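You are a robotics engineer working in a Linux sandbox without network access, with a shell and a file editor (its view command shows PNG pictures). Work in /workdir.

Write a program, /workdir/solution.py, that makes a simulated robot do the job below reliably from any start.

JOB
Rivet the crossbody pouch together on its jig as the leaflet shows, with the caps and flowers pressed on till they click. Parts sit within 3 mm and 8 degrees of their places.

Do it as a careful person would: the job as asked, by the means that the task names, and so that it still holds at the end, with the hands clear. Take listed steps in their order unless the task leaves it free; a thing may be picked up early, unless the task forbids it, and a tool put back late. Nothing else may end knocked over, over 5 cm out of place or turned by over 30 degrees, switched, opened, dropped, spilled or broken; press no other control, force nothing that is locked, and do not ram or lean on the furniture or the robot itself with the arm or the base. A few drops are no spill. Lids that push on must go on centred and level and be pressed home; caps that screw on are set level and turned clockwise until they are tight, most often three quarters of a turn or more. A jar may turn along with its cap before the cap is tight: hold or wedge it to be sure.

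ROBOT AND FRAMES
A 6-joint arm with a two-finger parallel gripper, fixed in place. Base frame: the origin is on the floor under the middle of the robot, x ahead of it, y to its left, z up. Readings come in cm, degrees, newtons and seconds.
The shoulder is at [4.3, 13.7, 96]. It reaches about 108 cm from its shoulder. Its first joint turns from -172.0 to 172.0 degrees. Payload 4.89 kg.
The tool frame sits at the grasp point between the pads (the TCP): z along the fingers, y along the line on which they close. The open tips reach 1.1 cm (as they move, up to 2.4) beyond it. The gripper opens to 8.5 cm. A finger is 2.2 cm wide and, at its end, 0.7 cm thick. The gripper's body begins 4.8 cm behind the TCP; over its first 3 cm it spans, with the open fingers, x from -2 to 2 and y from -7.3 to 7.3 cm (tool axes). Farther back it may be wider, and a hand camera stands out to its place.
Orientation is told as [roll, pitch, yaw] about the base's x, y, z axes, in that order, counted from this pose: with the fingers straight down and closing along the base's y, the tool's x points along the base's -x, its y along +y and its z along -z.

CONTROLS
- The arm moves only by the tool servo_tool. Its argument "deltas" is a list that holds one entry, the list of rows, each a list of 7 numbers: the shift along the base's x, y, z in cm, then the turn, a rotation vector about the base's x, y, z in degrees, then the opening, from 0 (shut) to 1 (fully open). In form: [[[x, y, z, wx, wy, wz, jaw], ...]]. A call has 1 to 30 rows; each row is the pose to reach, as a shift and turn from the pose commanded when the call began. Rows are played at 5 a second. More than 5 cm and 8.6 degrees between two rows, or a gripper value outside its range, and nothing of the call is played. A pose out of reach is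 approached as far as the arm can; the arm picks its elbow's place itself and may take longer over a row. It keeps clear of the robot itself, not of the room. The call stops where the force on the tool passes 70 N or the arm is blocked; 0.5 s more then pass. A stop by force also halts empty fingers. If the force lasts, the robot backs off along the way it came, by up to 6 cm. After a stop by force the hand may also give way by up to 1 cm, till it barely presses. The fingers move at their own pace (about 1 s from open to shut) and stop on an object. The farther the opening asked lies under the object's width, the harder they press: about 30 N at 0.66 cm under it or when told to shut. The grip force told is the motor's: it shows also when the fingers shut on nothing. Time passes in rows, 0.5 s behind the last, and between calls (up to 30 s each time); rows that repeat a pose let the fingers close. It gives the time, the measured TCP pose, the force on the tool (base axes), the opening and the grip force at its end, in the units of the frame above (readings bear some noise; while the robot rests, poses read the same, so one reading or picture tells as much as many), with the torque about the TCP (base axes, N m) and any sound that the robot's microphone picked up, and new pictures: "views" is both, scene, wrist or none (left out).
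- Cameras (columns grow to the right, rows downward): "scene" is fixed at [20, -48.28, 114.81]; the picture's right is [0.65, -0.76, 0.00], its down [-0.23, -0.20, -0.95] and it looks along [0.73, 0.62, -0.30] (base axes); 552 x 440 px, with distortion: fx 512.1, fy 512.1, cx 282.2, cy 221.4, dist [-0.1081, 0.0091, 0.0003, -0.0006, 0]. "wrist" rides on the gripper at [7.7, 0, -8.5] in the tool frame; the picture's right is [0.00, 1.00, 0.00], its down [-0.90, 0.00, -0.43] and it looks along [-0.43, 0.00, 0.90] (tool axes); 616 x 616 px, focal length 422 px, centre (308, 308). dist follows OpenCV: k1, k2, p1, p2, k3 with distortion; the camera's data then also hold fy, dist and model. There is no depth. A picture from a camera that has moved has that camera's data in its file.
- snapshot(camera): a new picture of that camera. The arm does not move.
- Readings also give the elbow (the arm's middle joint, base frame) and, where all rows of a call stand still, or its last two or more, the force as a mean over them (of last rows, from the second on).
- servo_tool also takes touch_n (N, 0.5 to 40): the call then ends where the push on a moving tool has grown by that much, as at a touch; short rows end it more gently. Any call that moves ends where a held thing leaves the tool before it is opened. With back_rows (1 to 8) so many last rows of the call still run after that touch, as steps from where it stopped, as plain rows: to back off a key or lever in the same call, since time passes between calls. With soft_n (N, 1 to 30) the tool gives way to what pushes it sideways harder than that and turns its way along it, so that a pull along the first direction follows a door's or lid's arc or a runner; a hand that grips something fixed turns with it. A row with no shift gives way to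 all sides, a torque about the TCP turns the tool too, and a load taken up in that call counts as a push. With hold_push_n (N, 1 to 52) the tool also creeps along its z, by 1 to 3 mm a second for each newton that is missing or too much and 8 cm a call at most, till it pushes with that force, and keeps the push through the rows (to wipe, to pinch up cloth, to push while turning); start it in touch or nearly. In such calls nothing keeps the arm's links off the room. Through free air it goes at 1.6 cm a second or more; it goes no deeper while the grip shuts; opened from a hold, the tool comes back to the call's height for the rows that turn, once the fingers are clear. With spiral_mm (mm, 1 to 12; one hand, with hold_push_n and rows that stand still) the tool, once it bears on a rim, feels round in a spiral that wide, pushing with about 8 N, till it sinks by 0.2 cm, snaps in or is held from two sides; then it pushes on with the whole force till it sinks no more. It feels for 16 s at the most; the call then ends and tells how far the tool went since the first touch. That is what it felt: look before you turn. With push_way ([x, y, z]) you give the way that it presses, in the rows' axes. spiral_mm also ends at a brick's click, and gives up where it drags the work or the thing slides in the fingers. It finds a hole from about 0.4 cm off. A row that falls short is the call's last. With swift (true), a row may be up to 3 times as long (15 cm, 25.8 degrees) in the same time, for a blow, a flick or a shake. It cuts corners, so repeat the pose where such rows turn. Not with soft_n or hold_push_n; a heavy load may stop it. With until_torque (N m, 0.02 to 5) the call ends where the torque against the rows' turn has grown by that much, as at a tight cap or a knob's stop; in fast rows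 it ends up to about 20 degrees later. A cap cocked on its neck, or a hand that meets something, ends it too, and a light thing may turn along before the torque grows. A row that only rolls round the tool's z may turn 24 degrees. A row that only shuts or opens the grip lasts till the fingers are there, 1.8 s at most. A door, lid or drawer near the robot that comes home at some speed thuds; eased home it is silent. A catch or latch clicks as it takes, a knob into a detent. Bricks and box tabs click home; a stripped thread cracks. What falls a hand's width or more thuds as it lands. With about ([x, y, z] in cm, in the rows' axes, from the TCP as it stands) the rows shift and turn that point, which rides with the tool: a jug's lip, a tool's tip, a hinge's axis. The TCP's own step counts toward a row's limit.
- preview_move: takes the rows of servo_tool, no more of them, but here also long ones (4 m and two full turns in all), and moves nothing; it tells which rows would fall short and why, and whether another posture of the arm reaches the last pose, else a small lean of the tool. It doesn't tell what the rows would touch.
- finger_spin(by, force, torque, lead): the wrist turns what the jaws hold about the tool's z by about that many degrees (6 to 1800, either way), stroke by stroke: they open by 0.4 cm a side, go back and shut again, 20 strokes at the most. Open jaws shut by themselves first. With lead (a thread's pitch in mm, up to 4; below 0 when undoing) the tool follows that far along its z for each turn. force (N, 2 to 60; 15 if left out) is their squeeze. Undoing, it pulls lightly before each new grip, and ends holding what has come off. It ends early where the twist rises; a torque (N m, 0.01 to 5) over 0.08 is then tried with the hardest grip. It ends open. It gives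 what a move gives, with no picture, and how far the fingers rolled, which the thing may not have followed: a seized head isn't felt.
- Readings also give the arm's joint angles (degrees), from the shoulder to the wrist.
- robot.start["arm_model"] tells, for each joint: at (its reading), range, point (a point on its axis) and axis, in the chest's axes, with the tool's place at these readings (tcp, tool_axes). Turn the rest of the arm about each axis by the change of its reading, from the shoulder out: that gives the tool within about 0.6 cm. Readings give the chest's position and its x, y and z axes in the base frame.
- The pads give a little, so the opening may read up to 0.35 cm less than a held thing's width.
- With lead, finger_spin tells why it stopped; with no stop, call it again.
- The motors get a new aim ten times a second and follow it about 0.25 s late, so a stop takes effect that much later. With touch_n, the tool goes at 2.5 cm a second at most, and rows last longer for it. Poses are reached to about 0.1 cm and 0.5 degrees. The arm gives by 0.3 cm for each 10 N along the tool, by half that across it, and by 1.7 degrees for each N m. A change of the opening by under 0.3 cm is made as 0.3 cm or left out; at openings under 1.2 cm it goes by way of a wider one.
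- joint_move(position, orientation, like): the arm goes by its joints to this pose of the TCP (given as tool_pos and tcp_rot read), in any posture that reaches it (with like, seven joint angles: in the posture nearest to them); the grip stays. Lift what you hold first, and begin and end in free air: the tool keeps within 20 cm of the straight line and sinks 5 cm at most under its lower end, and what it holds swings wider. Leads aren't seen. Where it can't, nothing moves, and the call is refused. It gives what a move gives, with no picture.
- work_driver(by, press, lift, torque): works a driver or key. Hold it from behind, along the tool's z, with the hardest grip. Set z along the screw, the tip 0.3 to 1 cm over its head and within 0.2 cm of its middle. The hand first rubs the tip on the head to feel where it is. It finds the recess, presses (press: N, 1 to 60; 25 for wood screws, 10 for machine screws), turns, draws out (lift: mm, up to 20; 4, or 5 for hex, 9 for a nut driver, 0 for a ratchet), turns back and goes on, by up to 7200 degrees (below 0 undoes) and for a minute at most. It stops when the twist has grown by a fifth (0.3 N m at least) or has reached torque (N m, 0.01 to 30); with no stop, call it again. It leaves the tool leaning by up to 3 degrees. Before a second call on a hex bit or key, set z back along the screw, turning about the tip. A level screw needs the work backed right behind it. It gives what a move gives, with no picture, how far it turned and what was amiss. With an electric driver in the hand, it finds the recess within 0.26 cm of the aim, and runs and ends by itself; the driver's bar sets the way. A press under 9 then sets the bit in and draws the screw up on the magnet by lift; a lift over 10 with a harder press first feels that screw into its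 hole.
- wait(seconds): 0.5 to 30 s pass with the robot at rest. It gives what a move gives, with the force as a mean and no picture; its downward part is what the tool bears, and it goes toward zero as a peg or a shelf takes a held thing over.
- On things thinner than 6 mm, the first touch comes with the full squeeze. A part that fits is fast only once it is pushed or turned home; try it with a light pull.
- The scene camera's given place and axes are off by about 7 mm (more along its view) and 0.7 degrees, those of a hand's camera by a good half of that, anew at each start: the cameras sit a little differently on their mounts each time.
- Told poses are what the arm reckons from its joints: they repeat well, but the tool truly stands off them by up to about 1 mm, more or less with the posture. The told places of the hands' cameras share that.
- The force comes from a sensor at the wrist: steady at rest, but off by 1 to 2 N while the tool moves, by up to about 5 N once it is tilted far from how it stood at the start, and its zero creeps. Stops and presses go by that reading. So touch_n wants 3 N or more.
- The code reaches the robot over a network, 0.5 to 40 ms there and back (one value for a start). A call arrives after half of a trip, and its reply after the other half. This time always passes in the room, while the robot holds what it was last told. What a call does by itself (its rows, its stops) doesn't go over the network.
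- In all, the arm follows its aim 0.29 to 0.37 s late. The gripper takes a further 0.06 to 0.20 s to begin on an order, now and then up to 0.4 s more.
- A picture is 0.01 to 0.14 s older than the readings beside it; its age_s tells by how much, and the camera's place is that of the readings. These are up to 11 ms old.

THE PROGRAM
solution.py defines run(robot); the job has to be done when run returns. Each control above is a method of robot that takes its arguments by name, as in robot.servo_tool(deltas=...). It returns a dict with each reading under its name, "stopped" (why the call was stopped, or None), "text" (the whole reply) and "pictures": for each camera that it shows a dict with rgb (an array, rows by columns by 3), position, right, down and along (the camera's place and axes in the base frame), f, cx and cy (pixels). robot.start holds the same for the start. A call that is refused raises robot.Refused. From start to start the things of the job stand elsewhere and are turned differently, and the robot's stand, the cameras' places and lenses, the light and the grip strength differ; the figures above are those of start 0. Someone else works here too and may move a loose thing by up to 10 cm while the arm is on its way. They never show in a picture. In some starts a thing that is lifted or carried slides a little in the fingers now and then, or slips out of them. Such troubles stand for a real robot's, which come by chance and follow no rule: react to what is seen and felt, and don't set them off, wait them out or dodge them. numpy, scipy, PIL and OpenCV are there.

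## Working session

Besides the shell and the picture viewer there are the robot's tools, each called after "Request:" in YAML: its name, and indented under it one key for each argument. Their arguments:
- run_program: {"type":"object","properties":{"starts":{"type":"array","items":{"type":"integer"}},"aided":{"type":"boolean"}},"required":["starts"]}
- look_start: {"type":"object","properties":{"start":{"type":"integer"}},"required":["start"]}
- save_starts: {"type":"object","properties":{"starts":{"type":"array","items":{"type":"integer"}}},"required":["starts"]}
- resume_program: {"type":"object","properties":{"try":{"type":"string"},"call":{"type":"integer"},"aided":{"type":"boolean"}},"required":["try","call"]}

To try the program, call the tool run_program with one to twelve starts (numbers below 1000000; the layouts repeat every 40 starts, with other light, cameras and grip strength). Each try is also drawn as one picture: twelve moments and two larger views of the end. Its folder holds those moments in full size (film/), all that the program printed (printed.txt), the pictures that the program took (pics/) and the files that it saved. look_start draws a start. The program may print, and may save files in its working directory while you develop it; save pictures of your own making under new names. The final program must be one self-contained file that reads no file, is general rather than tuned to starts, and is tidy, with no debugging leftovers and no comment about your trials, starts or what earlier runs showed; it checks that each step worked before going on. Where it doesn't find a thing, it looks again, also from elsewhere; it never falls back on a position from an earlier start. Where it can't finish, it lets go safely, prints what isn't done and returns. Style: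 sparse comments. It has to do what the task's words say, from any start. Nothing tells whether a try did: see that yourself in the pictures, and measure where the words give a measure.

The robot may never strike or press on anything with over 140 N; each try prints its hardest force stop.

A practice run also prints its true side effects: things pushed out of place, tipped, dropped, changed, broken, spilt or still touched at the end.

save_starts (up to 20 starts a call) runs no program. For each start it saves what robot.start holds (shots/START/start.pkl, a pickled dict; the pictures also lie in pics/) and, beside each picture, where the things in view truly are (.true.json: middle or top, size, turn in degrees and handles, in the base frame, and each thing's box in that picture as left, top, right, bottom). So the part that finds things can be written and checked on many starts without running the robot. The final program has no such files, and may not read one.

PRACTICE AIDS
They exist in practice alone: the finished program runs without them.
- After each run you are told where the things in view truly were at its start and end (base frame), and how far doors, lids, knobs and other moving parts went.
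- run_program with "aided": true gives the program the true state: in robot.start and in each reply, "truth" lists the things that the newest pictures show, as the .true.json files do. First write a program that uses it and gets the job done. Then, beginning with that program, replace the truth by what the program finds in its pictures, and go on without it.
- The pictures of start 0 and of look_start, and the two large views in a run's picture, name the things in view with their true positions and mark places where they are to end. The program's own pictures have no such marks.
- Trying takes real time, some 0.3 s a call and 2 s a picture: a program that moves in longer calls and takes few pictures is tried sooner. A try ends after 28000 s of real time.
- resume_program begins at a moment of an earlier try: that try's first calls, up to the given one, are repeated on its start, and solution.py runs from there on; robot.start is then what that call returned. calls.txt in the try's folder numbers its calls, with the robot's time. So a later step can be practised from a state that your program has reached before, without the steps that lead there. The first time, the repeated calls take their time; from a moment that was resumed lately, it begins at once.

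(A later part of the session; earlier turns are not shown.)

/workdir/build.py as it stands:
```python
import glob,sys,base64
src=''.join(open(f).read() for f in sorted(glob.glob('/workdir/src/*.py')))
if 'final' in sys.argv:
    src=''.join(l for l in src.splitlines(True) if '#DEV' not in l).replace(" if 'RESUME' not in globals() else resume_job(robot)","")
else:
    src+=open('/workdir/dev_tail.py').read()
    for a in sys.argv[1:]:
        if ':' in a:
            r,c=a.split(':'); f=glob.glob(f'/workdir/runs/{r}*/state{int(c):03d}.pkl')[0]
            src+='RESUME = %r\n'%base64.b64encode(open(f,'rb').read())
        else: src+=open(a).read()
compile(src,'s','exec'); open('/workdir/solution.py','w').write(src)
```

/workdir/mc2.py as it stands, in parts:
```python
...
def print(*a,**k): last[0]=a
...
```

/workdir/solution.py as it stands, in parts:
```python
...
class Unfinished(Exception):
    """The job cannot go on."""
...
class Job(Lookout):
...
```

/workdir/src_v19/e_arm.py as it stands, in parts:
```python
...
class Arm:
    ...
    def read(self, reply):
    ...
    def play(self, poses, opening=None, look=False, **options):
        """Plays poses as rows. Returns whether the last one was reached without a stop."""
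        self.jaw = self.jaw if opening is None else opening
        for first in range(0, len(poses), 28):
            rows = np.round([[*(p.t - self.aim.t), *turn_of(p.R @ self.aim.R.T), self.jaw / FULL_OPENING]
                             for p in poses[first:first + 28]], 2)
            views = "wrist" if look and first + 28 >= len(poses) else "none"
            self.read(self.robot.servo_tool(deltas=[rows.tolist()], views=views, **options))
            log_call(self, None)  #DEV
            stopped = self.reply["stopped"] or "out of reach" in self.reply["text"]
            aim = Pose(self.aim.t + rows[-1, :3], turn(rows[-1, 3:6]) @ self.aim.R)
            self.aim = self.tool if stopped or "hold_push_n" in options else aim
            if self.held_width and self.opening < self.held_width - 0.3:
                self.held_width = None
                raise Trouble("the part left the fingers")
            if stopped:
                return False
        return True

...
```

View /tmp/a.png

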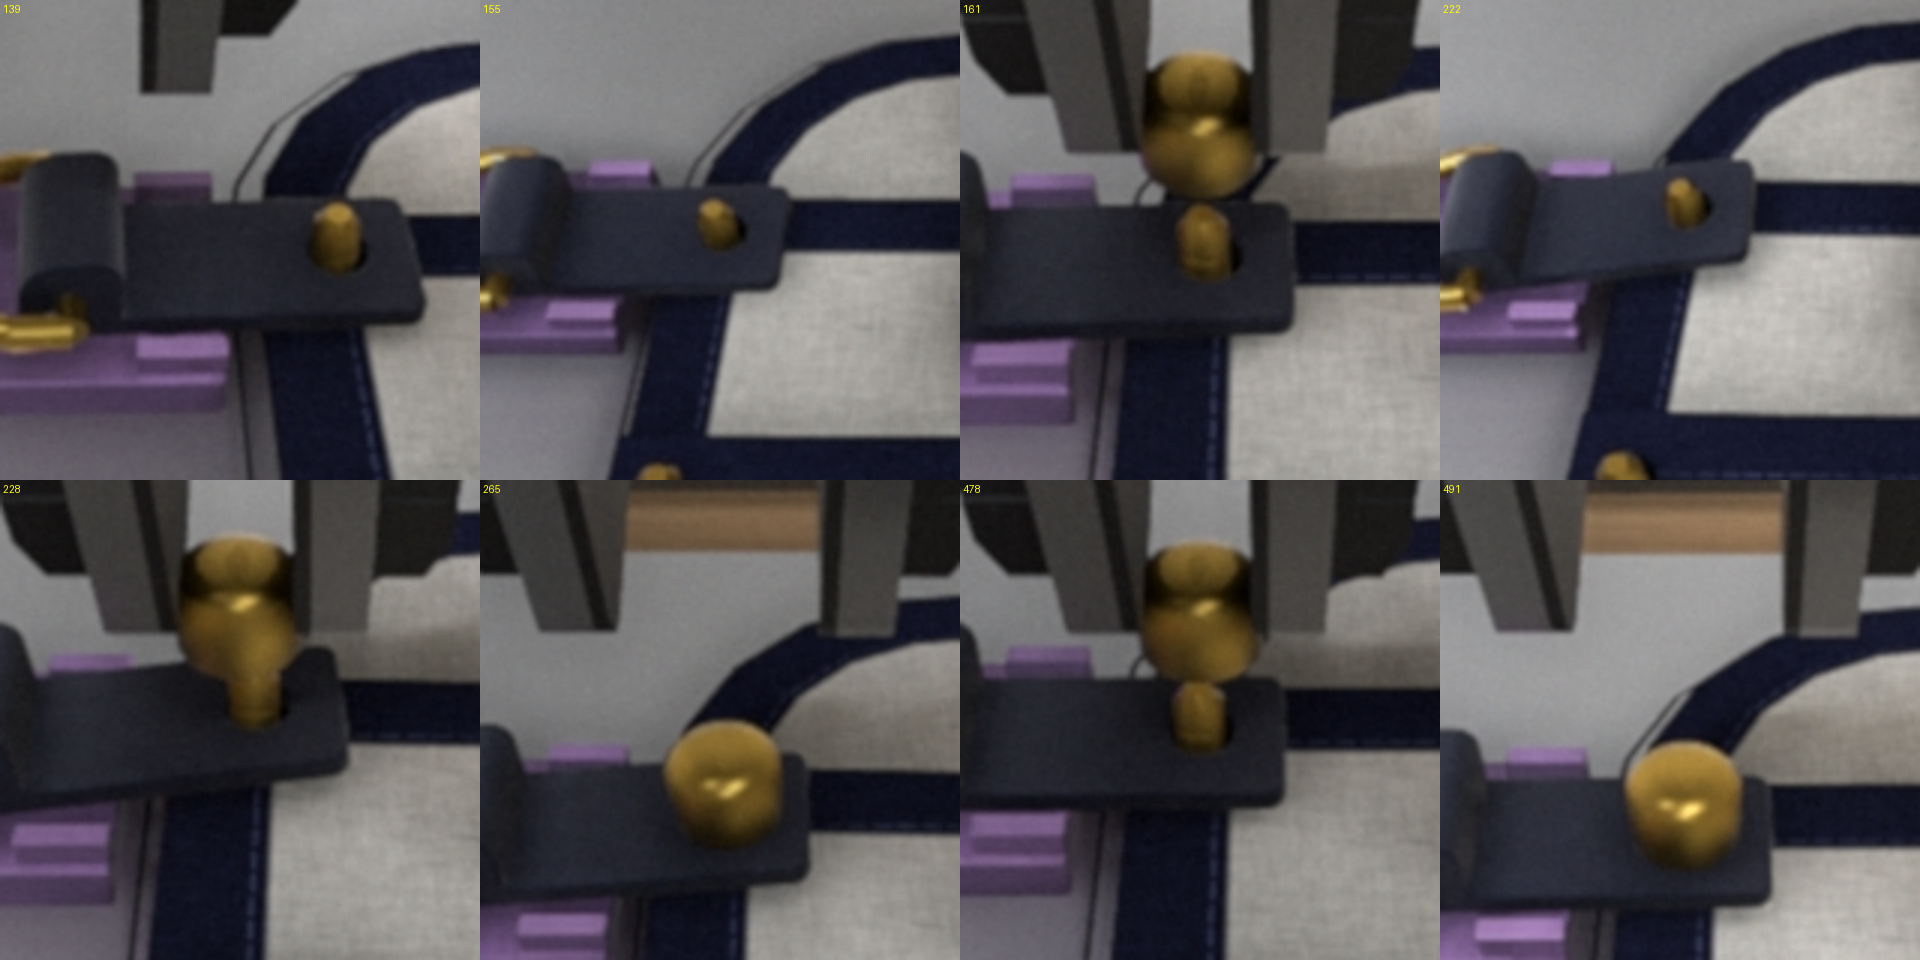

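```bash
cd /workdir && sed -n '105,131p' runs/064_start3259/calls.txt | tr '\n' ';' | sed 's/servo_tool//g'; echo; grep -n "== step" runs/065_start3259/log.txt | tr '\n' ';'; echo; sed -n '100,136p' runs/065_start3259/log.txt | cut -c1-200; cat src/b_shapes.py
```

```text
105 235.3 s ;106 236.8 s ;107 238.7 s ;108 239.9 s ;109 241.4 s ;110 243.1 s ;111 247.1 s ;112 249.3 s ;113 251.0 s ;114 252.4 s ;115 257.5 s ;116 258.9 s ;117 260.4 s ;118 261.9 s ;119 263.4 s ;120 265.2 s ;121 266.5 s ;122 268.0 s ;123 269.7 s ;124 272.7 s ;125 275.9 s ;126 278.2 s ;127 280.1 s ;128 281.6 s ;129 285.1 s ;130 286.4 s ;131 287.9 s ;
2:== step 0 call 6 t 18.9;13:== step 1 call 16 t 41.6;23:== step 2 call 28 t 65.0;33:== step 3 call 38 t 85.1;43:== step 4 call 48 t 105.0;53:== step 5 call 57 t 123.3;63:== step 6 call 68 t 144.7;70:== step 6 call 69 t 147.6;83:== step 7 call 81 t 175.2;95:== step 8 call 92 t 197.5;107:== step 9 call 103 t 221.3;118:== step 10 call 115 t 251.5;129:== step 11 call 125 t 273.9;132:== step 11 call 126 t 276.7;143:== step 12 call 137 t 299.1;155:== step 12 call 148 t 329.6;166:== step 13 call 159 t 352.6;177:== step 14 call 170 t 374.2;188:== step 15 call 181 t 396.1;199:== step 16 call 192 t 418.4;210:== step 17 call 206 t 445.0;223:== step 18 call 220 t 473.5;
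hand v38 short pocket [75.3  21.52 81.79] d [ 0.   -0.    0.02] [-0.02 -0.03  0.03] [1.   0.99 0.64] [410 228  76]
  twist 0.0315917077197696 0.7862211815121588
hand v39 short pocket [75.33 21.54 78.52] d [-0.  0.  0.] [-0.   -0.04  0.  ] [1.   0.95 0.58] [411 228  77]
  twist 8.246499797337492e-05 0.762037945616933
  probe [0. 0. 0.] [0.04 0.02 1.13] [ 0.02 -0.01  0.4 ] [0.17 0.2  0.07] [1.1 0.9 0.1]
  laid [ 0.04 -0.    0.  ] [0.17 0.2  0.07] [ 1.1  1.3 -0.5]
after v40 short pocket [75.34 21.5  76.89] d [ 0.04 -0.01 -0.03] [0.08 0.02 0.12] [1.   0.96 0.93] [461 310 115]
== step 9 call 103 t 221.3
plan strap tab 0.9 18.0 0 -86 0.28
close v41 strap tab [70.57 -9.64 75.58] d [ 0.09 -0.   -0.  ] [ 0.   -0.   -0.87] [0.86 0.96 0.76] [195 138  33]
plan strap tab 0.9 18.0 0 -87 0.28
grip strap tab 1.08 36.7 [-0.02  0.01 -0.03] [-0.37  0.66  1.58] 78.9
hand v42 strap tab [88.88 25.8  78.51] d [ 0.05 -0.04 -0.01] [-0.04  0.09  0.48] [0.64 0.75 0.52] [155  75  33]
  twist 0.47661031308740576 0.5485302944005422
mark v42 post's tip [88.81 25.87 76.16] d [-0.02  0.03 -0.  ] [ 0. -0.  0.] [1.] [10]
  probe [0. 0. 0.] [-0.02  0.01  1.06] [-0.04  0.02  0.37] [ 0.05 -0.21 -0.24] [ 0.7  1.3 -1.2]
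  laid [-0.02  0.02  0.09] [-0.04 -0.2  -0.27] [0.6 0.9 0.6]
after v43 strap tab [88.84 25.81 76.94] d [-0.02 -0.03  0.05] [ 0.54 -0.57  0.58] [0.48 0.96 0.03] [199 137  32]
== step 10 call 115 t 251.5
plan strap tab 0.9 18.0 0 -86 0.28
close v44 strap tab [ 70.99 -16.62  75.57] d [ 0.07 -0.01 -0.01] [-0.    0.   -0.12] [0.84 0.94 0.76] [197 137  33]
plan strap tab 0.9 18.0 0 -86 0.27
grip strap tab 1.08 37.0 [ 0.05 -0.01 -0.01] [ 1.07  0.9  -0.76] 104.7
hand v45 strap tab [88.92 17.11 78.52] d [ 0.06  0.04 -0.  ] [ 0.45 -0.63 -1.52] [0.49 0.76 0.74] [161  82  35]
  twist -1.515511252676788 0.42709931556875014
mark v45 post's tip [88.81 17.09 76.16] d [0.04 0.05 0.  ] [0. 0. 0.] [1.] [11]
  probe [0. 0. 0.] [-0.    0.    1.09] [0.01 0.01 0.43] [-0.13 -0.05  0.17] [ 1.1  1.3 -0.4]
  laid [0.01 0.   0.1 ] [-0.13 -0.05  0.17] [1.1 1.  1.3]
after v46 strap tab [88.79 16.97 76.96] d [-0.02 -0.11  0.06] [-0.46 -0.22  0.  ] [0.48 0.99 0.03] [202 139  33]
== step 11 call 125 t 273.9
after v47 strap tab [88.94 25.82 76.88] d [ 0.09 -0.03 -0.03] [ 0.19 -0.55  0.33] [0.57 0.84 0.  ] [152 105  27]
after v47 strap tab [88.78 16.91 76.9 ] d [ 0.01 -0.12  0.  ] [-0.76  0.18  0.  ] [0.63 0.91 0.04] [150 106  26]
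== step 11 call 126 t 276.7
plan rivet cap 0.9 18.0 0 0 0.06
close v48 rivet cap [81.06  4.48 75.58] d [-0.11  0.1  -0.  ] [0. 0. 0.] [0.96] [84]
plan rivet cap 0.9 18.0 0 0 0.06
grip rivet cap 1.19 36.8 [-0.03  0.01 -0.01] [ 1.05  1.61 -0.34] 92.0
# Shapes are unions of convex point sets. The jig's x runs from its near sockets to the far ones.

def circle(radius, z, centre=(0, 0), n=24):
    a = np.linspace(0, 2 * np.pi, n, endpoint=False)
    return np.c_[centre[0] + radius * np.cos(a), centre[1] + radius * np.sin(a), np.full(n, z)]


def lathe(profile, centre=(0, 0)):
    return np.vstack([circle(r, z, centre) for r, z in profile])


def box(xs, ys, zs):
    return np.array(list(itertools.product(xs, ys, zs)), float)


def prism(outline, *heights):
    return np.vstack([np.c_[outline[:, :2], np.full(len(outline), z)] for z in heights])


def rounded(x0, x1, half, near, far):
    """Outline of a rectangle whose near and far corners are rounded by these radii."""
    a = np.radians(np.linspace(0, 90, 7))
    side = np.vstack([np.c_[x0 + near * (1 - np.cos(a)), half - near * (1 - np.sin(a))],
                      np.c_[x1 - far * (1 - np.cos(a)), half - far * (1 - np.sin(a))]])
    return np.vstack([side, side * [1, -1]])


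class Edge:
    """An outline across which a colour measure drops. With through, it is seen through a hole."""

    def __init__(self, measure, pieces, cover=(), through=False):
        self.measure, self.pieces, self.cover, self.through = measure, list(pieces), list(cover), through


class Part:
    def __init__(self, name, edges, centre, radius, height):
        self.name, self.edges = name, edges
        self.centre, self.radius, self.height = np.array(centre, float), radius, height
        self.pieces = self.proud = [piece for edge in edges for piece in edge.pieces]
        self.solid = np.vstack([piece for edge in edges for piece in edge.pieces + edge.cover])
        self.holes = np.zeros((1, 3))
        self.middle = self.centre

    def squashed(self, ratio, yaw):
        """The part turned by yaw, and then squashed along y."""
        shape = turn([0, 0, yaw]).T * [1, ratio, 1]
        edges = [Edge(e.measure, [p @ shape for p in e.pieces], [p @ shape for p in e.cover]) for e in self.edges]
        return Part(self.name, edges, self.centre, self.radius, self.height)


SOCKETS = [np.array([u, v, 0.0]) for u in (13.5, 9.5, 0.0) for v in (4.4, -4.4)]
SOCKET_DEPTH = 0.3
RING_RADIUS = 0.78
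SHEET = 0.23
CAP_SEAT = 0.77
MAT_UNDER_JIG = 0.88
TABLE_UNDER_JIG = 1.38
REST_CENTRE = np.array([13.5, 7.6, 0.5])
JIG_SOLIDS = [box((-2.8, 20.2), (-9.9, 9.9), (0,))] + [solid * [1, side, 1] for side in (1, -1) for solid in (
    box((11.8, 15.2), (5.35, 9.85), (0.5,)), box((11.8, 15.2), (5.35, 6.3), (0.85,)))]
MAT_SIZE = (20.35, 28.4)
TRAY_SOLIDS = [box((-11, 11), (-15, 15), (0,))] + [solid * [side, side, 1] for side in (1, -1) for solid in (
    box((10.15, 11), (-15, 15), (0.8,)), box((-11, 11), (14.15, 15), (0.8,)))]

RING = Part("socket ring", [Edge("rust", [circle(0.86, 0, n=36)]), Edge("-rust", [circle(0.72, 0, n=36)])],
            (0, 0, 0), 0.9, 0)
POST_HEAD = lathe([(0.45, 0.0), (0.605, 0.13), (0.605, 0.24)])
POST_STEM = lathe([(0.247, 0.23), (0.247, 1.45), (0.147, 1.66)])
POST = Part("rivet post", [Edge("yellow", [POST_HEAD, POST_STEM])], (0, 0, 0.8), 0.6, 1.66)
POST_END = lathe([(0.247, 1.0), (0.247, 1.45), (0.147, 1.66)])
POST_TIP = Part("post's tip", [Edge("yellow", [POST_END], [circle(0.3, 0.95)])], (0, 0, 1.4), 0.25, 1.66)
CAP_BODY = lathe([(0.54, 0.0), (0.58, 0.17), (0.58, 0.75), (0.53, 0.82), (0.33, 0.9), (0.1, 0.95)])
CAP = Part("rivet cap", [Edge("yellow", [CAP_BODY])], (0, 0, 0.45), 0.6, 0.95)

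PETALS = [lathe([(0.535, 0.4), (0.535, 0.81)], c) for c in circle(1.045, 0, n=12)[1::2]]
BUTTON = lathe([(0.58, 0.81), (0.58, 1.1)])
HUB = lathe([(0.72, 0.0), (0.72, 0.4)])
FLOWER_BODY = PETALS + [lathe([(0.95, 0.4), (0.95, 0.81)])]
YELLOW = Part("yellow flower", [Edge("yellow", FLOWER_BODY, [BUTTON, HUB])], (0, 0, 0.7), 1.55, 1.17)
PINK = Part("pink flower", [Edge("pink", FLOWER_BODY, [BUTTON, HUB])], (0, 0, 0.7), 1.55, 1.17)
STUDS = {YELLOW: np.array([4.7, -1.9, SHEET]), PINK: np.array([2.9, 1.6, SHEET])}
STUD_HEIGHT = 0.55
FACING = 0.06

# A tab's x runs from its hole to its ring.
TAB_STRAP = prism(rounded(-0.83, 3.3, 0.89, 0.2, 0.0), 0, SHEET)
TAB_FOLD = np.vstack([box((2.85 - half, 2.85 + half), (-0.89, 0.89), (z,))
                      for half, z in ((0.48, 0.0), (0.48, 0.7), (0.39, 0.91), (0.18, 1.0))])
RING_PATH = np.array([(2.85, 1.25, 0.5)] + [(3.48 + 1.27 * np.sin(a), 1.25 * np.cos(a), 0.5)
                                           for a in np.linspace(0, np.pi, 9)] + [(2.85, -1.25, 0.5)])
RING_WIRE = 0.185 * np.vstack([circle(np.cos(a), np.sin(a), n=8) for a in np.radians([-75, -35, 0, 35, 75])])
TAB_RING = [np.vstack([a + RING_WIRE, b + RING_WIRE])
            for a, b in zip(RING_PATH, np.roll(RING_PATH, -1, axis=0))]
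TAB_HOLE = [circle(0.35, 0), circle(0.35, SHEET)]
TAB = Part("strap tab", [Edge("-light", [TAB_STRAP, TAB_FOLD], TAB_RING[:-1]),
                         Edge("yellow", TAB_RING[:-1], [TAB_FOLD, TAB_RING[-1]]),
                         Edge("light", TAB_HOLE, through=True)], (2.05, 0, 0.3), 3.0, 1.05)


def panel(name, length, knob, corner):
    holes = [s for s in SOCKETS if s[0] < length]
    knob_body = lathe([(0.75, SHEET), (0.79, 0.45), (0.79, 1.16), (0.65, 1.34)], (knob, 0))
    bores = [[circle(0.34, 0, h), circle(0.34, SHEET, h)] for h in holes]
    face = prism(rounded(0.11, length - 1.01, 4.19, 0.0, max(corner - 1.0, 0.0)), SHEET)
    rim = prism(rounded(-0.9, length, 5.2, 0.8, corner), 0, SHEET)
    edges = [Edge("white", [face], [knob_body] + [b[1] for b in bores]), Edge("-light", [rim], [knob_body]),
             Edge("tan", [knob_body])] + [Edge("light", b, [face], through=True) for b in bores]
    part = Part(name, edges, (knob, 0, 0.7), 0.8, 1.33)
    part.length, part.holes, part.proud, part.middle = length, np.array(holes), [knob_body], face.mean(axis=0)
    return part


BACK = panel("back panel", 18.3, 16.3, 4.05)
TALL = panel("tall pocket", 14.5, 12.1, 0.0)
SHORT = panel("short pocket", 10.5, 8.1, 0.0)
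PANELS = [BACK, TALL, SHORT]
POCKET_FACE = Part("pocket's face", SHORT.edges[:1], SHORT.middle, 0, 0)
FAMILIES = (PANELS, [PINK], [YELLOW], [POST, CAP, TAB])


def family_of(part):
    return next(family for family in FAMILIES if part in family)


FULL_OPENING = 8.5
PAD_HALF = 1.1


def tip_reach(opening):
    """How far the fingertips stand beyond the tool's centre point."""
    return float(np.sqrt(5.7 ** 2 - (opening / 2 - 0.65) ** 2) - 3.3)


def finger_shapes(opening):
    y, z = opening / 2, tip_reach(opening)
    pad = box((-PAD_HALF, PAD_HALF), (y, y + 0.65), (z - 3.8, z))
    back = np.vstack([box((-0.8, 0.8), (y + 0.3, y + 1.35), (z - 0.55,)),
                      box((-0.8, 0.8), (y + 0.3, y + 1.7), (z - 3.8,))])
    links = np.vstack([box((-1.3, 1.3), (y + 0.1, y + 1.6), (z - 3.8,)), box((-0.8, 0.8), (y + 3.4,), (z - 3.8,)),
                       box((-2.0, 2.0), (0.3, 7.3), (-6.5,))])
    return [piece * [1, side, 1] for piece in (pad, back, links) for side in (1, -1)]


@functools.lru_cache(None)
def finger_points(opening):
    """Points spread over the edges and faces of the fingers."""
    return np.vstack([np.linspace(a, b, count) for piece, count in zip(finger_shapes(opening), (25, 25, 9, 9, 9, 9))
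                      for a, b in itertools.combinations(piece, 2)])


class Relief:
    """A height map of the bench round the jig."""

    def __init__(self, jig, solids):
        self.corner = jig.t[:2] - (40, 80)
        heights = np.full((1600, 800), jig.t[2] - TABLE_UNDER_JIG, np.float32)
        for solid in sorted(solids + [jig(s) for s in JIG_SOLIDS], key=lambda s: s[:, 2].max()):
            cv2.fillConvexPoly(heights, cv2.convexHull(self.cells(solid)), float(solid[:, 2].max()))
        self.heights = cv2.dilate(heights, np.ones((3, 3)))

    def cells(self, points):
        return np.int32(np.clip(np.round((points[..., :2] - self.corner) * 10), 0, (799, 1599)))

    def __call__(self, points):
        cells = self.cells(points)
        return self.heights[cells[..., 1], cells[..., 0]]

    def clearance(self, tool, *openings):
        points = tool(np.vstack([finger_points(opening) for opening in openings]))
        return float(np.min(points[:, 2] - self(points)))
```

```bash
cd /workdir && python - <<'E'
import glob,re,collections
import numpy as np
# statistics of probes per part over dev runs
st=collections.defaultdict(list)
for f in sorted(glob.glob('runs/0[3-6]*/log.txt')):
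    L=open(f).read().splitlines(); cur=None; n=0; step=None
    for l in L+['== step end']:
        if l.startswith('== step') or l.startswith('hand'):
            if cur and n: st[cur].append((n,f.split('/')[1]))
            n=0
            if l.startswith('== step'): step=l.split()[2]; cur=None
            else: cur=' '.join(l.split()[2:4])+(' '+step if 'cap' in l else '')
        elif l.startswith('  probe'): n+=1
for k,v in sorted(st.items()):
    print(k,len(v),dict(sorted(collections.Counter(n for n,_ in v).items())),[(r,n) for n,r in v if n>(3 if 'cap' not in k else 1)][:12])
E
```

```text
back panel 130 {1: 130} []
pink flower 117 {1: 117} []
rivet cap 11 138 {1: 126, 17: 12} [('032_start90', 17), ('037_start132', 17), ('037_start132', 17), ('037_start132', 17), ('037_start132', 17), ('037_start132', 17), ('037_start132', 17), ('037_start132', 17), ('037_start132', 17), ('037_start132', 17), ('037_start132', 17), ('037_start132', 17)]
rivet cap 12 136 {1: 125, 17: 11} [('037_start131', 17), ('037_start131', 17), ('037_start131', 17), ('037_start131', 17), ('037_start131', 17), ('037_start131', 17), ('037_start131', 17), ('037_start131', 17), ('037_start131', 17), ('037_start131', 17), ('037_start131', 17)]
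rivet cap 13 134 {1: 124, 17: 10} [('037_start130', 17), ('037_start130', 17), ('037_start130', 17), ('037_start130', 17), ('037_start130', 17), ('037_start130', 17), ('037_start130', 17), ('037_start130', 17), ('037_start130', 17), ('037_start130', 17)]
rivet cap 14 133 {1: 122, 17: 11} [('037_start128', 17), ('037_start128', 17), ('037_start128', 17), ('037_start128', 17), ('037_start128', 17), ('037_start128', 17), ('037_start128', 17), ('037_start128', 17), ('037_start128', 17), ('037_start128', 17), ('037_start128', 17)]
rivet cap 15 120 {1: 119, 2: 1} [('052_start110', 2)]
rivet cap 16 127 {1: 117, 17: 10} [('037_start134', 17), ('037_start134', 17), ('037_start134', 17), ('037_start134', 17), ('037_start134', 17), ('037_start134', 17), ('037_start134', 17), ('037_start134', 17), ('037_start134', 17), ('037_start134', 17)]
rivet post 813 {1: 799, 2: 1, 3: 5, 8: 1, 17: 7} [('060_start663', 8), ('061_start703', 17), ('061_start703', 17), ('061_start703', 17), ('061_start703', 17), ('061_start703', 17), ('061_start703', 17), ('061_start703', 17)]
short pocket 131 {1: 131} []
strap tab 263 {1: 258, 8: 1, 10: 1, 17: 3} [('034_start82', 8), ('034_start82', 17), ('034_start82', 17), ('034_start82', 17), ('034_start82', 10)]
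tall pocket 129 {1: 129} []
yellow flower 115 {1: 115} []
```

```bash
cd /workdir && grep -n -A45 "== step 11" runs/032_start90/log.txt | cut -c1-170 | head -60; grep -n -A14 "== step 15" runs/052_start110/log.txt | cut -c1-170; python build.py 065_start3259:126 && python - <<'E'
s=open('/workdir/solution.py').read()
s+='''
_rj2 = resume_job
def resume_job(robot):
    job = _rj2(robot); job.arm.aim = job.arm.tool
    _ins = Job.attempt
    def attempt(self, step):
        if step.name == "cap 2": raise Unfinished("stop")
        return _ins(self, step)
    Job.attempt = attempt
    return job
'''
open('/workdir/solution.py','w').write(s)
E
```

```text
123:== step 11 call 127 t 273.3
124-after v44 strap tab [98.84 10.88 76.92] d [ 0.03  0.02 -0.  ] [ 0.61 -0.16  0.53] [0.63 0.94 0.04] [152 105  27]
125-after v44 strap tab [98.8   1.98 76.93] d [-0.01 -0.07  0.01] [-0.51 -0.38 -1.25] [0.59 0.99 0.04] [150 107  26]
126:== step 11 call 128 t 276.1
127-plan rivet cap 0.9 18.0 0 60 0.03
128-close v45 rivet cap [92.44 -9.45 75.6 ] d [-0.04  0.01  0.  ] [-0. -0.  0.] [0.96] [76]
129-plan rivet cap 0.9 18.0 0 60 0.03
130-grip rivet cap 1.12 43.1 [ 0.04 -0.02 -0.04] [-1.18 -1.17  1.58] 52.4
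131-hand v46 rivet cap [98.6  10.87 78.53] d [-0.18 -0.03 -0.02] [-0.01  0.12 -0.  ] [0.75] [44]
132-  twist -0.002609043516372367 0.6133080100878436
133-mark v46 post's tip [98.8  10.87 76.18] d [ 0.01  0.02 -0.  ] [ 0. -0.  0.] [1.] [8]
134-  probe [0. 0. 0.] [0.01 0.02 0.84] [0.07 0.01 0.77] [ 0.09 -0.18  0.03] [-2.  -0.8 10.7]
135-  probe [-0.11  0.    0.  ] [-0.03 -0.03  0.84] [ 0.02 -0.01  0.79] [-0.01 -0.38 -0.  ] [-1.5 -1.1 12.5]
136-  probe [0.11 0.   0.  ] [-0.03  0.02  0.82] [ 0.07 -0.01  0.78] [ 0.09 -0.18  0.03] [-3.5 -1.  12.4]
137-  probe [-0.05  0.1   0.  ] [-0.01  0.01  0.83] [ 0.07 -0.04  0.76] [-0.01 -0.28 -0.  ] [-1.7 -1.3 12.6]
138-  probe [ 0.05 -0.1   0.  ] [-0.03 -0.    0.82] [ 0.03 -0.02  0.78] [ 0.09 -0.18  0.03] [-2.5 -0.6 12.4]
139-  probe [-0.06 -0.1   0.  ] [-0.02 -0.03  0.83] [ 0.08 -0.02  0.78] [ 0.09 -0.28  0.03] [-1.8 -0.4 12.1]
140-  probe [0.06 0.1  0.  ] [-0.   -0.04  0.81] [ 0.04 -0.07  0.76] [-0.01 -0.18 -0.  ] [-2.8 -1.6 13. ]
141-  probe [-0.21  0.    0.  ] [0.01 0.01 0.83] [ 0.07 -0.01  0.77] [ 0.09 -0.38  0.03] [-1.3 -1.  12.6]
142-  probe [0.21 0.   0.  ] [ 0.04 -0.01  0.81] [ 0.03 -0.01  0.77] [ 0.09 -0.18  0.03] [-2.8 -0.6 12.8]
143-  probe [-0.17 -0.12  0.  ] [0.02 0.01 0.8 ] [ 0.11 -0.01  0.75] [ 0.18 -0.38 -0.04] [-0.9  0.1 13.7]
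144-  probe [0.17 0.12 0.  ] [-0.01  0.02  0.82] [ 0.05 -0.01  0.74] [ 0.09 -0.28  0.03] [-1.   0.6 12.5]
145-  probe [-0.17  0.12  0.  ] [-0.01 -0.03  0.9 ] [0.14 0.   0.82] [ 0.09 -0.68  0.03] [ 2.6  0.7 15.4]
146-  probe [ 0.17 -0.12  0.  ] [-0.03  0.03  0.83] [0.05 0.11 0.76] [-0.1  -0.38  0.07] [-0.7  2.4 15.2]
147-  probe [-0.06 -0.2   0.  ] [ 0.01 -0.01  0.87] [0.1  0.05 0.84] [-0.1  -0.48  0.07] [-0.1  2.2 15.9]
148-  probe [0.06 0.2  0.  ] [-0.01  0.    0.81] [ 0.05 -0.04  0.75] [-0.29 -0.48  0.  ] [ 1.1 -0.2 14.9]
149-  probe [-0.06  0.2   0.  ] [0.01 0.   0.84] [ 0.14 -0.01  0.76] [-0.1  -0.48 -0.03] [ 1.2 -0.7 14.9]
150-  probe [ 0.06 -0.2   0.  ] [0.01 0.02 0.85] [0.05 0.11 0.76] [ 0.18 -0.38  0.06] [ 0.2  2.2 15.5]
151-TROUBLE cap 1 the cap 1 will not go in v46 [13.52  4.25  4.34] 1.12
152-   ! 360.6 ['stopped in row 4: the force on the tool changed by as much as was asked; the commanded pose now lies on the ro'] [-0.8 -0.7  1.8]
153-note v47 [('rca', -4.4, 21.0)] odd []
154-EXAMINED v50 rivet post [-4.38 21.02 -0.43] [('rivet cap', array([-4.35, 21.03, -0.92]), 0, 0, 2.64)]
155-after v51 strap tab [98.8  10.83 76.93] d [ 0.12 -0.03 -0.  ] [ 0.24 -0.48 -3.06] [0.53 0.97 0.  ] [150 101  28]
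156-after v51 strap tab [98.77  2.   76.91] d [-0.02 -0.05 -0.01] [-0.53  0.15 -0.98] [0.57 0.96 0.04] [150 105  26]
157:== step 11 call 184 t 378.4
158-plan rivet cap 0.9 18.0 0 0 0.09
159-close v52 rivet cap [80.97 27.53 75.56] d [-0.03 -0.01  0.  ] [ 0. -0.  0.] [1.] [76]
160-plan rivet cap 0.9 18.0 0 0 0.09
161-grip rivet cap 1.12 42.3 [0.05 0.02 0.06] [-1.05 -0.65  1.87] 81.4
162-hand v53 rivet cap [98.79 10.74 78.53] d [ 0.01 -0.04  0.  ] [-0.01 -0.08 -0.  ] [0.84] [43]
163-  twist -0.002026148321021992 0.7005352379260814
164-mark v53 post's tip [98.8  10.84 76.18] d [ 0.01 -0.01 -0.  ] [ 0. -0. -0.] [1.] [15]
165-  probe [0. 0. 0.] [0.04 0.   0.79] [0.05 0.02 0.13] [-0.01 -0.08 -0.  ] [-1.  -0.3  3. ]
166-   ! 398.2 ['heard: snap'] [ 0.1 -0.1 17.3]
167-  push 1.1 [-0.07 -0.01 -0.15] [ 0.1 -0.1 17.3]
168-== step 12 call 196 t 403.0
169-plan rivet cap 0.9 18.0 0 60 0.03
170-close v54 rivet cap [88.26 -9.31 75.6 ] d [-0.02 -0.01  0.  ] [-0. -0.  0.] [1.] [76]
171-plan rivet cap 0.9 18.0 0 60 0.03
172-grip rivet cap 1.12 43.0 [-0.02 -0.06 -0.01] [-0.68 -0.55  1.59] 64.9
173-hand v55 rivet cap [98.71  2.04 78.55] d [-0.02 -0.05 -0.  ] [-0.   -0.   -0.01] [0.89] [44]
174-  twist -0.013428298662716998 0.6758287277127561
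175-mark v55 post's tip [98.75  2.05 76.18] d [-0. -0. -0.] [-0.  0.  0.] [1.] [14]
176-  probe [0. 0. 0.] [-0.05 -0.02  0.78] [-0.03 -0.02  0.18] [-0.   -0.2  -0.01] [-1.1 -0.4  3.4]
177-   ! 420.9 ['heard: snap'] [-1.9 -1.1 17.5]
178-  push 1.1 [-0.01  0.   -0.11] [-1.9 -1.1 17.5]
179-== step 13 call 207 t 425.7
180-plan rivet cap 0.9 18.0 0 0 0.13
181-close v56 rivet cap [ 92.31 -13.63  75.6 ] d [-0.02  0.02  0.  ] [ 0. -0.  0.] [0.99] [76]
182-plan rivet cap 0.9 18.0 0 0 0.13
226:== step 15 call 232 t 546.6
227-plan rivet cap 0.9 18.0 0 0 0.22
228-close v94 rivet cap [87.6   1.18 75.51] d [-0.03 -0.01  0.  ] [ 0. -0.  0.] [1.] [79]
229-plan rivet cap 0.9 18.0 0 0 0.22
230-grip rivet cap 1.2 37.3 [ 0.02 -0.05  0.04] [-1.03 -0.65 -0.46] 78.3
231-   ! 556.6 ['stopped in row 6: the held thing left the tool; the commanded pose is now the measured one'] [-1.  -0.9 -0.8]
232-TROUBLE cap 5 the part left the fingers v94 [  2.07 -16.04   5.14] 0.0
233-Cap 5: the part left the fingers. Trying again.
234-note v95 [('rca', 9.6, -19.8)] odd []
235-note v96 [] odd [('back panel', 4.0, -2.2), ('back panel', 4.0, -2.2), ('back panel', 4.0, -2.2)]
236-EXAMINED v99 rivet post [  9.61 -19.83  -0.43] [('rivet cap', array([  9.6 , -19.88,  -0.93]), 0, 0, 2.55)]
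237:== step 15 call 243 t 573.6
238-RESCUE rivet cap (1.18, 0.45, 0.0) 0.15 60 38 0 to [ -5.59 -20.07   2.06]
239-grip rivet cap 0.0 26.5 [-0.03 -0.01  0.01] [-0.59 -0.04 -0.89] 61.0
240-TROUBLE cap 5 the fingers missed the rivet cap v99 [  9.04 -20.81   2.02] 2.27
241-Cap 5: the fingers missed the rivet cap. Trying again.
242-note v100 [('rca', 10.1, -19.3)] odd []
243-note v101 [] odd []
244-EXAMINED v104 rivet post [ 10.1  -19.35  -0.43] [('rivet cap', array([ 10.07, -19.39,  -0.9 ]), 0, 0, 2.62)]
245:== step 15 call 253 t 604.5
246-RESCUE rivet cap (1.2, 1.5, np.float64(0.63)) 0.3 60 18.0 0 to [ -5.61 -21.69   2.15]
247-grip rivet cap 0.0 26.9 [ 0.01 -0.01  0.15] [-0.69 -0.08  1.46] 49.4
248-TROUBLE cap 5 the fingers missed the rivet cap v104 [  9.48 -20.42   2.17] 2.2
249-Cap 5: the fingers missed the rivet cap. Trying again.
250-note v105 [('rca', 10.1, -19.3)] odd []
251-note v106 [] odd []
252-EXAMINED v109 rivet post [ 10.1  -19.35  -0.43] [('rivet cap', array([ 10.11, -19.38,  -0.91]), 0, 0, 2.67)]
253:== step 15 call 263 t 634.3
254-RESCUE rivet cap (1.2, 1.5, np.float64(0.63)) 0.3 -120 -18.0 0 to [ -3.34 -19.97   2.15]
255-grip rivet cap 0.0 26.8 [ 0.04 -0.05  0.15] [-0.49 -0.16  0.89] 49.0
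256-TROUBLE cap 5 the fingers missed the rivet cap v109 [  9.55 -20.44   2.17] 1.6
257-Cap 5: the fingers missed the rivet cap. Trying again.
258-note v110 [('rca', 10.2, -19.3)] odd []
259-note v111 [] odd []
260-EXAMINED v114 rivet post [ 10.2  -19.28  -0.43] [('rivet cap', array([ 10.19, -19.34,  -0.91]), 0, 0, 2.66)]
261:== step 15 call 273 t 667.3
262-NOGRIP rivet cap [ 10.19 -19.34  -0.46] 0.00019566882699051852
263-DRAG [-0.87 -0.5   0.  ] [95.56  7.16 78.8 ]
264-   ! 676.7 ['stopped in row 9: the force on the tool changed by as much as was asked; the commanded pose now lies on the ro'] [-0.8  0.2  0. ]
265-  touched [ 0.04 -0.01  0.04] [-0.8  0.2  0. ]
266-  dragged [-1.84 -1.08  0.06] [1.6 1.4 4. ]
267-note v115 [('rca', 8.6, -20.2)] odd []
268-note v116 [] odd []
269-EXAMINED v119 rivet post [  8.63 -20.15  -0.43] [('rivet cap', array([  8.58, -20.23,  -0.93]), 0, 0, 2.69)]
270:== step 15 call 282 t 697.6
271-plan rivet cap 0.9 22.0 0 90 0.08
272-close v120 rivet cap [93.95  6.31 75.46] d [0.   0.04 0.  ] [-0. -0.  0.] [0.99] [80]
273-plan rivet cap 0.9 18.0 0 -90 0.04
274-grip rivet cap 1.2 37.3 [-0.11 -0.03 -0.16] [-0.98 -0.52  2.16] 34.7
275-hand v121 rivet cap [85.19 30.9  78.19] d [-0.02  0.03  0.  ] [ 0.   -0.07  0.01] [0.61] [51]
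276-  twist 0.009588032536129276 0.5165082053773943
277-mark v121 post's tip [85.3  30.91 76.09] d [0.   0.04 0.  ] [ 0. -0.  0.] [0.67] [3]
278-  probe [0. 0. 0.] [-0.1  -0.02  0.65] [-0.01 -0.07  0.56] [ 0.48 -0.27  0.06] [-0.9 -1.9 10.8]
279-  probe [-0.11  0.    0.  ] [-0.08 -0.02  0.54] [ 0.02 -0.02  0.09] [0.38 0.03 0.13] [-0.4 -1.3  4.1]
280-   ! 750.4 ['heard: snap'] [ 0.8 -0.6 19.4]
281-  push 1.1 [-0.   -0.04 -0.14] [ 0.8 -0.6 19.4]
282-== step 16 call 310 t 755.1
283-plan rivet cap 0.9 18.0 0 0 0.22
284-close v122 rivet cap [92.14  1.41 75.51] d [ 0.28 -0.01  0.  ] [-0. -0. -0.] [1.] [78]
```

Request:
resume_program:
  try: "064_start3259"
  call: 124

```text
start 3259: the program ran to its end; ended at 298 s after 13 calls; force stops 0; side effects: none; picture: runs/066_start3259/film.png
truly, at the start (base frame, cm): rivet post middle [68.5, 3.5, 76.3], turned -86.0 degrees; rivet post middle [68.8, -0.6, 76.3], turned -86.0 degrees; rivet post middle [69.1, -4.8, 76.3], turned -86.0 degrees; rivet post middle [72.7, 3.8, 76.3], turned -86.0 degrees; rivet post middle [73.0, -0.3, 76.3], turned -86.0 degrees; rivet post middle [73.3, -4.5, 76.3], turned -86.0 degrees; back panel middle [76.8, 59.1, 76.2], turned -93.0 degrees; tall pocket middle [75.8, 45.1, 76.2], turned -93.0 degrees; short pocket middle [81.6, -14.9, 76.2], turned -86.0 degrees; strap tab middle [70.7, -11.8, 76.0], turned -86.0 degrees; strap tab middle [71.2, -18.7, 76.0], turned -86.0 degrees; rivet cap middle [76.9, 4.2, 76.0], turned -86.0 degrees; rivet cap middle [77.2, 0.0, 76.0], turned -86.0 degrees; rivet cap middle [77.5, -4.2, 76.0], turned -86.0 degrees; rivet cap middle [81.1, 4.5, 76.0], turned -86.0 degrees; rivet cap middle [81.4, 0.3, 76.0], turned -86.0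 degrees
truly, at the end (base frame, cm): rivet post middle [84.8, 25.9, 77.0], turned -85.0 degrees; rivet post middle [84.8, 17.1, 77.0], turned -85.0 degrees; rivet post middle [88.8, 17.1, 77.0], turned -85.0 degrees; back panel middle [84.0, 21.4, 77.1], turned -90.0 degrees; tall pocket middle [82.1, 21.4, 77.3], turned -90.0 degrees; short pocket middle [80.0, 21.5, 77.6], turned -90.0 degrees; strap tab middle [88.8, 27.9, 77.5], turned 91.0 degrees; strap tab middle [88.8, 14.9, 77.5], turned -92.0 degrees; rivet cap middle [76.9, 4.2, 76.0], turned -86.0 degrees; rivet cap middle [77.2, 0.0, 76.0], turned -86.0 degrees; rivet cap middle [77.5, -4.2, 76.0], turned -86.0 degrees; rivet cap middle [88.8, 25.9, 77.7], turned -68.0 degrees; rivet cap middle [81.4, 0.3, 76.0], turned -86.0 degrees; rivet cap middle [81.7, -3.9, 76.0], turned -86.0 degrees; felt flower middle [84.9, 3.9, 76.1], turned -86.0 degrees; felt flower middle [85.3, -2.0, 76.1], turned -86.0 degrees
Not done: cap 2, cap 3, cap 4, cap 5, cap 6, yellow flower, pink flower (stop).
```

```bash
cd /workdir && cp final_v19.py solution.py; cat runs/066_start3259/log.txt | cut -c1-200; cat src/c_vision.py
```

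```text
== step 11 call 126 t 272.7
plan rivet cap 0.9 18.0 0 0 0.06
close v48 rivet cap [81.04  4.48 75.58] d [-0.12  0.11 -0.  ] [ 0.  0. -0.] [0.98] [84]
plan rivet cap 0.9 18.0 0 0 0.06
grip rivet cap 1.19 37.0 [0.04 0.03 0.01] [ 0.82  1.27 -0.88] 91.9
hand v49 rivet cap [88.94 25.78 78.46] d [ 0.1  -0.02  0.  ] [ 0.01 -0.02 -0.02] [0.84] [50]
  twist -0.0199061850314024 0.6706126179904538
mark v49 post's tip [88.85 25.83 76.16] d [ 0.02 -0.01 -0.  ] [-0.  0. -0.] [1.] [21]
  probe [0. 0. 0.] [-0.    0.01  0.79] [-0.04  0.01  0.2 ] [-0.09  0.18 -0.05] [0.4 1.1 2.1]
   ! 291.9 ['heard: snap'] [-2.6  0.2 16.5]
  push 1.1 [-0.03  0.   -0.11] [-2.6  0.2 16.5]
== step 12 call 138 t 296.6
Not done: cap 2, cap 3, cap 4, cap 5, cap 6, yellow flower, pink flower (stop).
class View:
    """A wrist picture, with the camera placed from the tool's pose and the mount."""

    def __init__(self, picture, tool, mount, opening, balance):
        self.picture, self.tool, self.opening = picture, tool, opening
        self.camera = tool * mount
        self.focal = np.array([picture["f"], picture.get("fy", picture["f"])], float)
        self.middle = np.array([picture["cx"], picture["cy"]], float) - 0.5
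        rgb = np.asarray(picture["rgb"], np.float32)
        if picture.get("dist") is not None:
            K = np.array([[self.focal[0], 0, self.middle[0]], [0, self.focal[1], self.middle[1]], [0, 0, 1]])
            rgb = cv2.undistort(rgb, K, np.array(picture["dist"], float))
        self.rgb = cv2.GaussianBlur(rgb, (0, 0), 0.7) * np.float32(balance)
        self.measures = {}

    def local(self, points):
        return (np.asarray(points, float) - self.camera.t) @ self.camera.R

    def project(self, points):
        q = self.local(points)
        return q[..., :2] / np.maximum(q[..., 2:], 0.3) * self.focal + self.middle

    def rays(self, pixels):
        flat = (np.asarray(pixels, float) - self.middle) / self.focal
        return np.concatenate([flat, np.ones_like(flat[..., :1])], axis=-1) @ self.camera.R.T

    def on_plane(self, pixels, z):
        rays = self.rays(pixels)
        return self.camera.t + rays * (z - self.camera.t[2]) / np.minimum(rays[..., 2:], -0.02)

    def scale(self, point):
        return self.focal[0] / max(self.local(point)[2], 1.0)

    def draw(self, pieces, pose):
        mask = np.zeros(self.rgb.shape[:2], np.uint8)
        for piece in pieces:
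            hull = cv2.convexHull(np.int32(self.project(pose(piece)) * 16))
            cv2.fillConvexPoly(mask, hull, 1, shift=4)
        return mask

    def free(self):
        hidden = cv2.dilate(self.draw(finger_shapes(self.opening), self.tool), np.ones((5, 5), np.uint8))
        hidden[:2] = hidden[-2:] = hidden[:, :2] = hidden[:, -2:] = 1
        return np.float32(1 - hidden)

    def without(self, things):
        """The same view with these placed parts blanked out."""
        other = copy.copy(self)
        for part, pose in things:
            other.free = other.free * (1 - cv2.dilate(self.draw(part.proud, pose), np.ones((7, 7), np.uint8)))
        return other

    def brass(self):
        """Where the view is more golden than the ground round about."""
        behind = cv2.morphologyEx(cv2.GaussianBlur(self["gold"], (0, 0), 2.0), cv2.MORPH_OPEN, np.ones((75, 75)))
        return self["gold"] > 0.21 + 0.55 * behind

    def navy(self):
        return np.float32((self["blue"] > 0.0) & (self["light"] < 0.68))

    def __getitem__(self, name):
        if name.startswith("-"):
            return -self[name[1:]]
        if name not in self.measures:
            r, g, b = cv2.split(self.rgb)
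            self.measures[name] = np.float32({
                "gold": lambda: (np.minimum(r, g) - b) / (np.minimum(r, g) + b + 20),
                "yellow": lambda: (np.minimum(r, g) - b) / 150,
                "rust": lambda: (r - g) / 150,
                "pink": lambda: (r + b - 2 * g) / 150,
                "tan": lambda: (r - b) / 200,
                "brown": lambda: (r - b) / (r + b + 20),
                "red": lambda: (r - np.maximum(g, b)) / (r + 20),
                "green": lambda: (g - r) / (g + r + 20),
                "blue": lambda: (b - g) / (b + g + 20),
                "magenta": lambda: (r + b - 2 * g) / (r + g + b + 30),
                "white": lambda: np.minimum(np.minimum(r, g), b) / 255,
                "light": lambda: np.sqrt(g / 255),
            }[name]())
        return self.measures[name]

    @staticmethod
    def sample(image, pixels):
        pixels = np.float32(pixels)
        grid = pixels.reshape(-1, pixels.shape[-2] if pixels.ndim > 2 else 1, 2)
        if not grid.size:
            return np.zeros(pixels.shape[:-1], np.float32)
        return cv2.remap(image, grid, None, cv2.INTER_LINEAR).reshape(pixels.shape[:-1])

    def blobs(self, mask, z, least, most):
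        """Connected regions with an area between least and most (cm2), as pixel arrays."""
        _, labels, stats, centres = cv2.connectedComponentsWithStats(np.uint8(mask & (self.free > 0)))
        for i in np.flatnonzero(stats[1:, 4] >= 8) + 1:
            spot = self.on_plane(centres[i], z)
            if least <= stats[i, 4] / self.scale(spot) ** 2 <= most and apart(spot, self.camera.t) < 60:
                x, y, w, h = stats[i, :4]
                yield np.argwhere(labels[y:y + h, x:x + w] == i)[:, ::-1] + [x, y]


def hull_of(view, pose, piece):
    """Corners (in the piece's frame and in pixels) and outward normals of a piece's silhouette."""
    pixels = view.project(pose(piece))
    order = cv2.convexHull(np.float32(pixels), returnPoints=False)[:, 0]
    corners = pixels[order]
    sides = np.roll(corners, -1, axis=0) - corners
    lengths = np.maximum(np.linalg.norm(sides, axis=1), 1e-6)
    normals = sides[:, ::-1] * [1, -1] / lengths[:, None]
    normals *= np.sign(np.sum(normals * (corners - corners.mean(0))))
    return piece[order], corners, normals, lengths


def outline(view, pose, edge):
    """Visible points of an edge, in the part's frame, with their outward normals in the picture."""
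    hulls = [hull_of(view, pose, piece) for piece in edge.pieces + edge.cover]
    points, normals = [np.zeros((0, 3))], [np.zeros((0, 2))]
    for k, (corners, _, outward, lengths) in enumerate(hulls[:len(edge.pieces)]):
        ends = np.cumsum(np.minimum(lengths, 900))
        along = np.arange(0.5, ends[-1], max(1.5, ends[-1] / 500))
        side = np.searchsorted(ends, along)
        share = ((ends[side] - along) / np.minimum(lengths, 900)[side])[:, None]
        spots = corners[side] * share + np.roll(corners, -1, axis=0)[side] * (1 - share)
        pixels = view.project(pose(spots))
        keep = (view.sample(view.free, pixels) > 0.99) & (view.local(pose(spots))[:, 2] > 1.5)
        for j, (_, others, facing, _) in enumerate(hulls):
            if j != k:
                outside = (pixels @ facing.T - np.sum(others * facing, axis=1)).max(axis=1)
                if j >= len(edge.pieces):
                    keep &= outside > 1.5
                else:
                    keep &= outside < 0.1 if edge.through else outside > 0.2
        points.append(spots[keep])
        normals.append(outward[side][keep])
    return np.vstack(points), np.vstack(normals)


def find_drops(view, measure, pixels, normals, reach):
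    """Offset along each normal at which the measure drops most, and by how much."""
    steps = np.arange(-reach - 1.5, reach + 1.51, 0.5)
    profile = view.sample(view[measure], pixels[:, None] + steps[:, None] * normals[:, None])
    drop, steps = profile[:, :-4] - profile[:, 4:], steps[2:-2]
    best = np.argmax(drop[:, 1:-1] * np.exp(-0.4 * (steps[1:-1] / reach) ** 2), axis=1) + 1
    before, at, after = (drop[np.arange(len(best)), best + k] for k in (-1, 0, 1))
    bend = np.maximum(2 * at - before - after, 1e-4)
    return steps[best] + 0.5 * np.clip(0.5 * (after - before) / bend, -1, 1), at


class Fit:
    """A part's pose, with the share of each of its edges that was found there, and how snugly."""

    def __init__(self, part, pose, shares, counts, snug):
        self.part, self.pose, self.shares, self.counts, self.snug = part, pose, shares, counts, snug
        self.share = shares[0]
        self.place = pose(part.middle)
        self.examined = False


FLAT = (0.5, 0.5, 0.01, 0.02, 0.02, 8.0)
ROUND = (0.5, 0.5, 0.01, 0.02, 0.02, 0.02)
FREE = (0.6, 0.6, 0.5, 10.0, 10.0, 10.0)


def fit(views, part, guess, spread, reach=0.5, axes=None):
    """Refines a pose on the part's edges. spread is the doubt in it: shifts and turns along axes."""
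    views, edges = views if isinstance(views, list) else [views], part.edges
    axes = np.kron(np.eye(2), np.eye(3) if axes is None else axes)
    prior = np.zeros((6 + len(edges),) * 2)
    prior[:6, :6] = axes @ np.diag(1 / np.square(spread)) @ axes.T
    prior[6:, 6:] = np.eye(len(edges)) / 0.3 ** 2
    pose, bias = guess, np.zeros(len(edges))
    widest = float(np.clip(reach * views[0].scale(guess(part.centre)), 3, 30))
    for width in [widest, widest, *np.geomspace(widest, 2.0, 4)[1:]]:
        pivot = pose(part.centre)
        rows, gaps, groups, seen = [], [], [], []
        for view, (k, edge) in itertools.product(views, enumerate(edges)):
            points, normals = outline(view, pose, edge)
            world = pose(points)
            gap, drop = find_drops(view, edge.measure, view.project(world), normals, round(2 * width) / 2)
            q, n = view.local(world), normals * view.focal
            pull = np.c_[n, -np.sum(n * q[:, :2], axis=1) / q[:, 2]] / q[:, 2:] @ view.camera.R.T
            twist = np.radians(np.cross(world - pivot, pull))
            rows.append(np.c_[pull, twist, np.tile(np.eye(len(edges))[k], (len(q), 1))])
            gaps.append(gap - bias[k])
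            groups.append(np.full(len(q), k))
            seen.append(np.clip((drop - 0.02) / 0.05, 0, 1))
        rows, gaps, groups, seen = np.vstack(rows), *map(np.concatenate, (gaps, groups, seen))
        off = np.r_[pivot - guess(part.centre), turn_of(pose.R @ guess.R.T), bias]
        step = np.zeros(len(off))
        for soft in np.geomspace(width / 1.5, max(width / 5, 0.5), 5):
            weight = seen / (1 + ((gaps - rows @ step) / soft) ** 2) ** 2
            step = np.linalg.solve(rows.T @ (rows * weight[:, None]) + prior, rows.T @ (weight * gaps) - prior @ off)
        pose, bias = pose.turned(turn(step[3:6]), pivot).shifted(step[:3]), bias + step[6:]
    gaps = np.where(seen > 0.4, np.abs(gaps - rows @ step), 9)
    counts = np.bincount(groups, minlength=len(edges))
    shares = np.bincount(groups, gaps < 1, len(edges)) / np.maximum(counts, 1)
    return Fit(part, pose, shares, counts, np.exp(-2 * gaps ** 2).sum() / max(len(gaps), 1))


def find_rings(view, z):
    """Pixels of the middles of the whole red socket rings in a view."""
    r, g, b = cv2.split(view.rgb)
    strength = np.clip(r - np.maximum(g, b) - 8, 0, None)
    mask = cv2.dilate(np.uint8((view["red"] > 0.13) & (view["gold"] < 0.13) & (view["magenta"] > 0.1)), np.ones((3, 3)))
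    found = []
    for pixels in view.blobs(mask > 0, z, 0.15, 3.0):
        spots, weight = view.on_plane(pixels, z)[:, :2], strength[pixels[:, 1], pixels[:, 0]] + 1e-3
        root = np.sqrt(weight)
        *centre, rest = np.linalg.lstsq(np.c_[2 * spots, np.ones(len(spots))] * root[:, None],
                                        np.sum(spots ** 2, axis=1) * root, rcond=None)[0]
        radius = np.sqrt(max(rest + np.dot(centre, centre), 0))
        away = spots - centre
        scatter = np.sqrt(np.average((np.linalg.norm(away, axis=1) - radius) ** 2, weights=weight))
        sectors = np.histogram(np.arctan2(away[:, 1], away[:, 0]), 12, (-np.pi, np.pi))[0]
        if abs(radius / RING_RADIUS - 1) < 0.25 and scatter < 0.12 and np.count_nonzero(sectors) >= 11:
            found.append(view.project([*centre, z]))
    return found
```

```bash
cd /workdir && cat > solution.py <<'E'
def run(robot):
    s = robot.start
    print(s["text"][:700])
    r = robot.snapshot(camera="wrist")
    for t in r.get("truth") or []:
        print(t)
E
```

```text
(no output)
```

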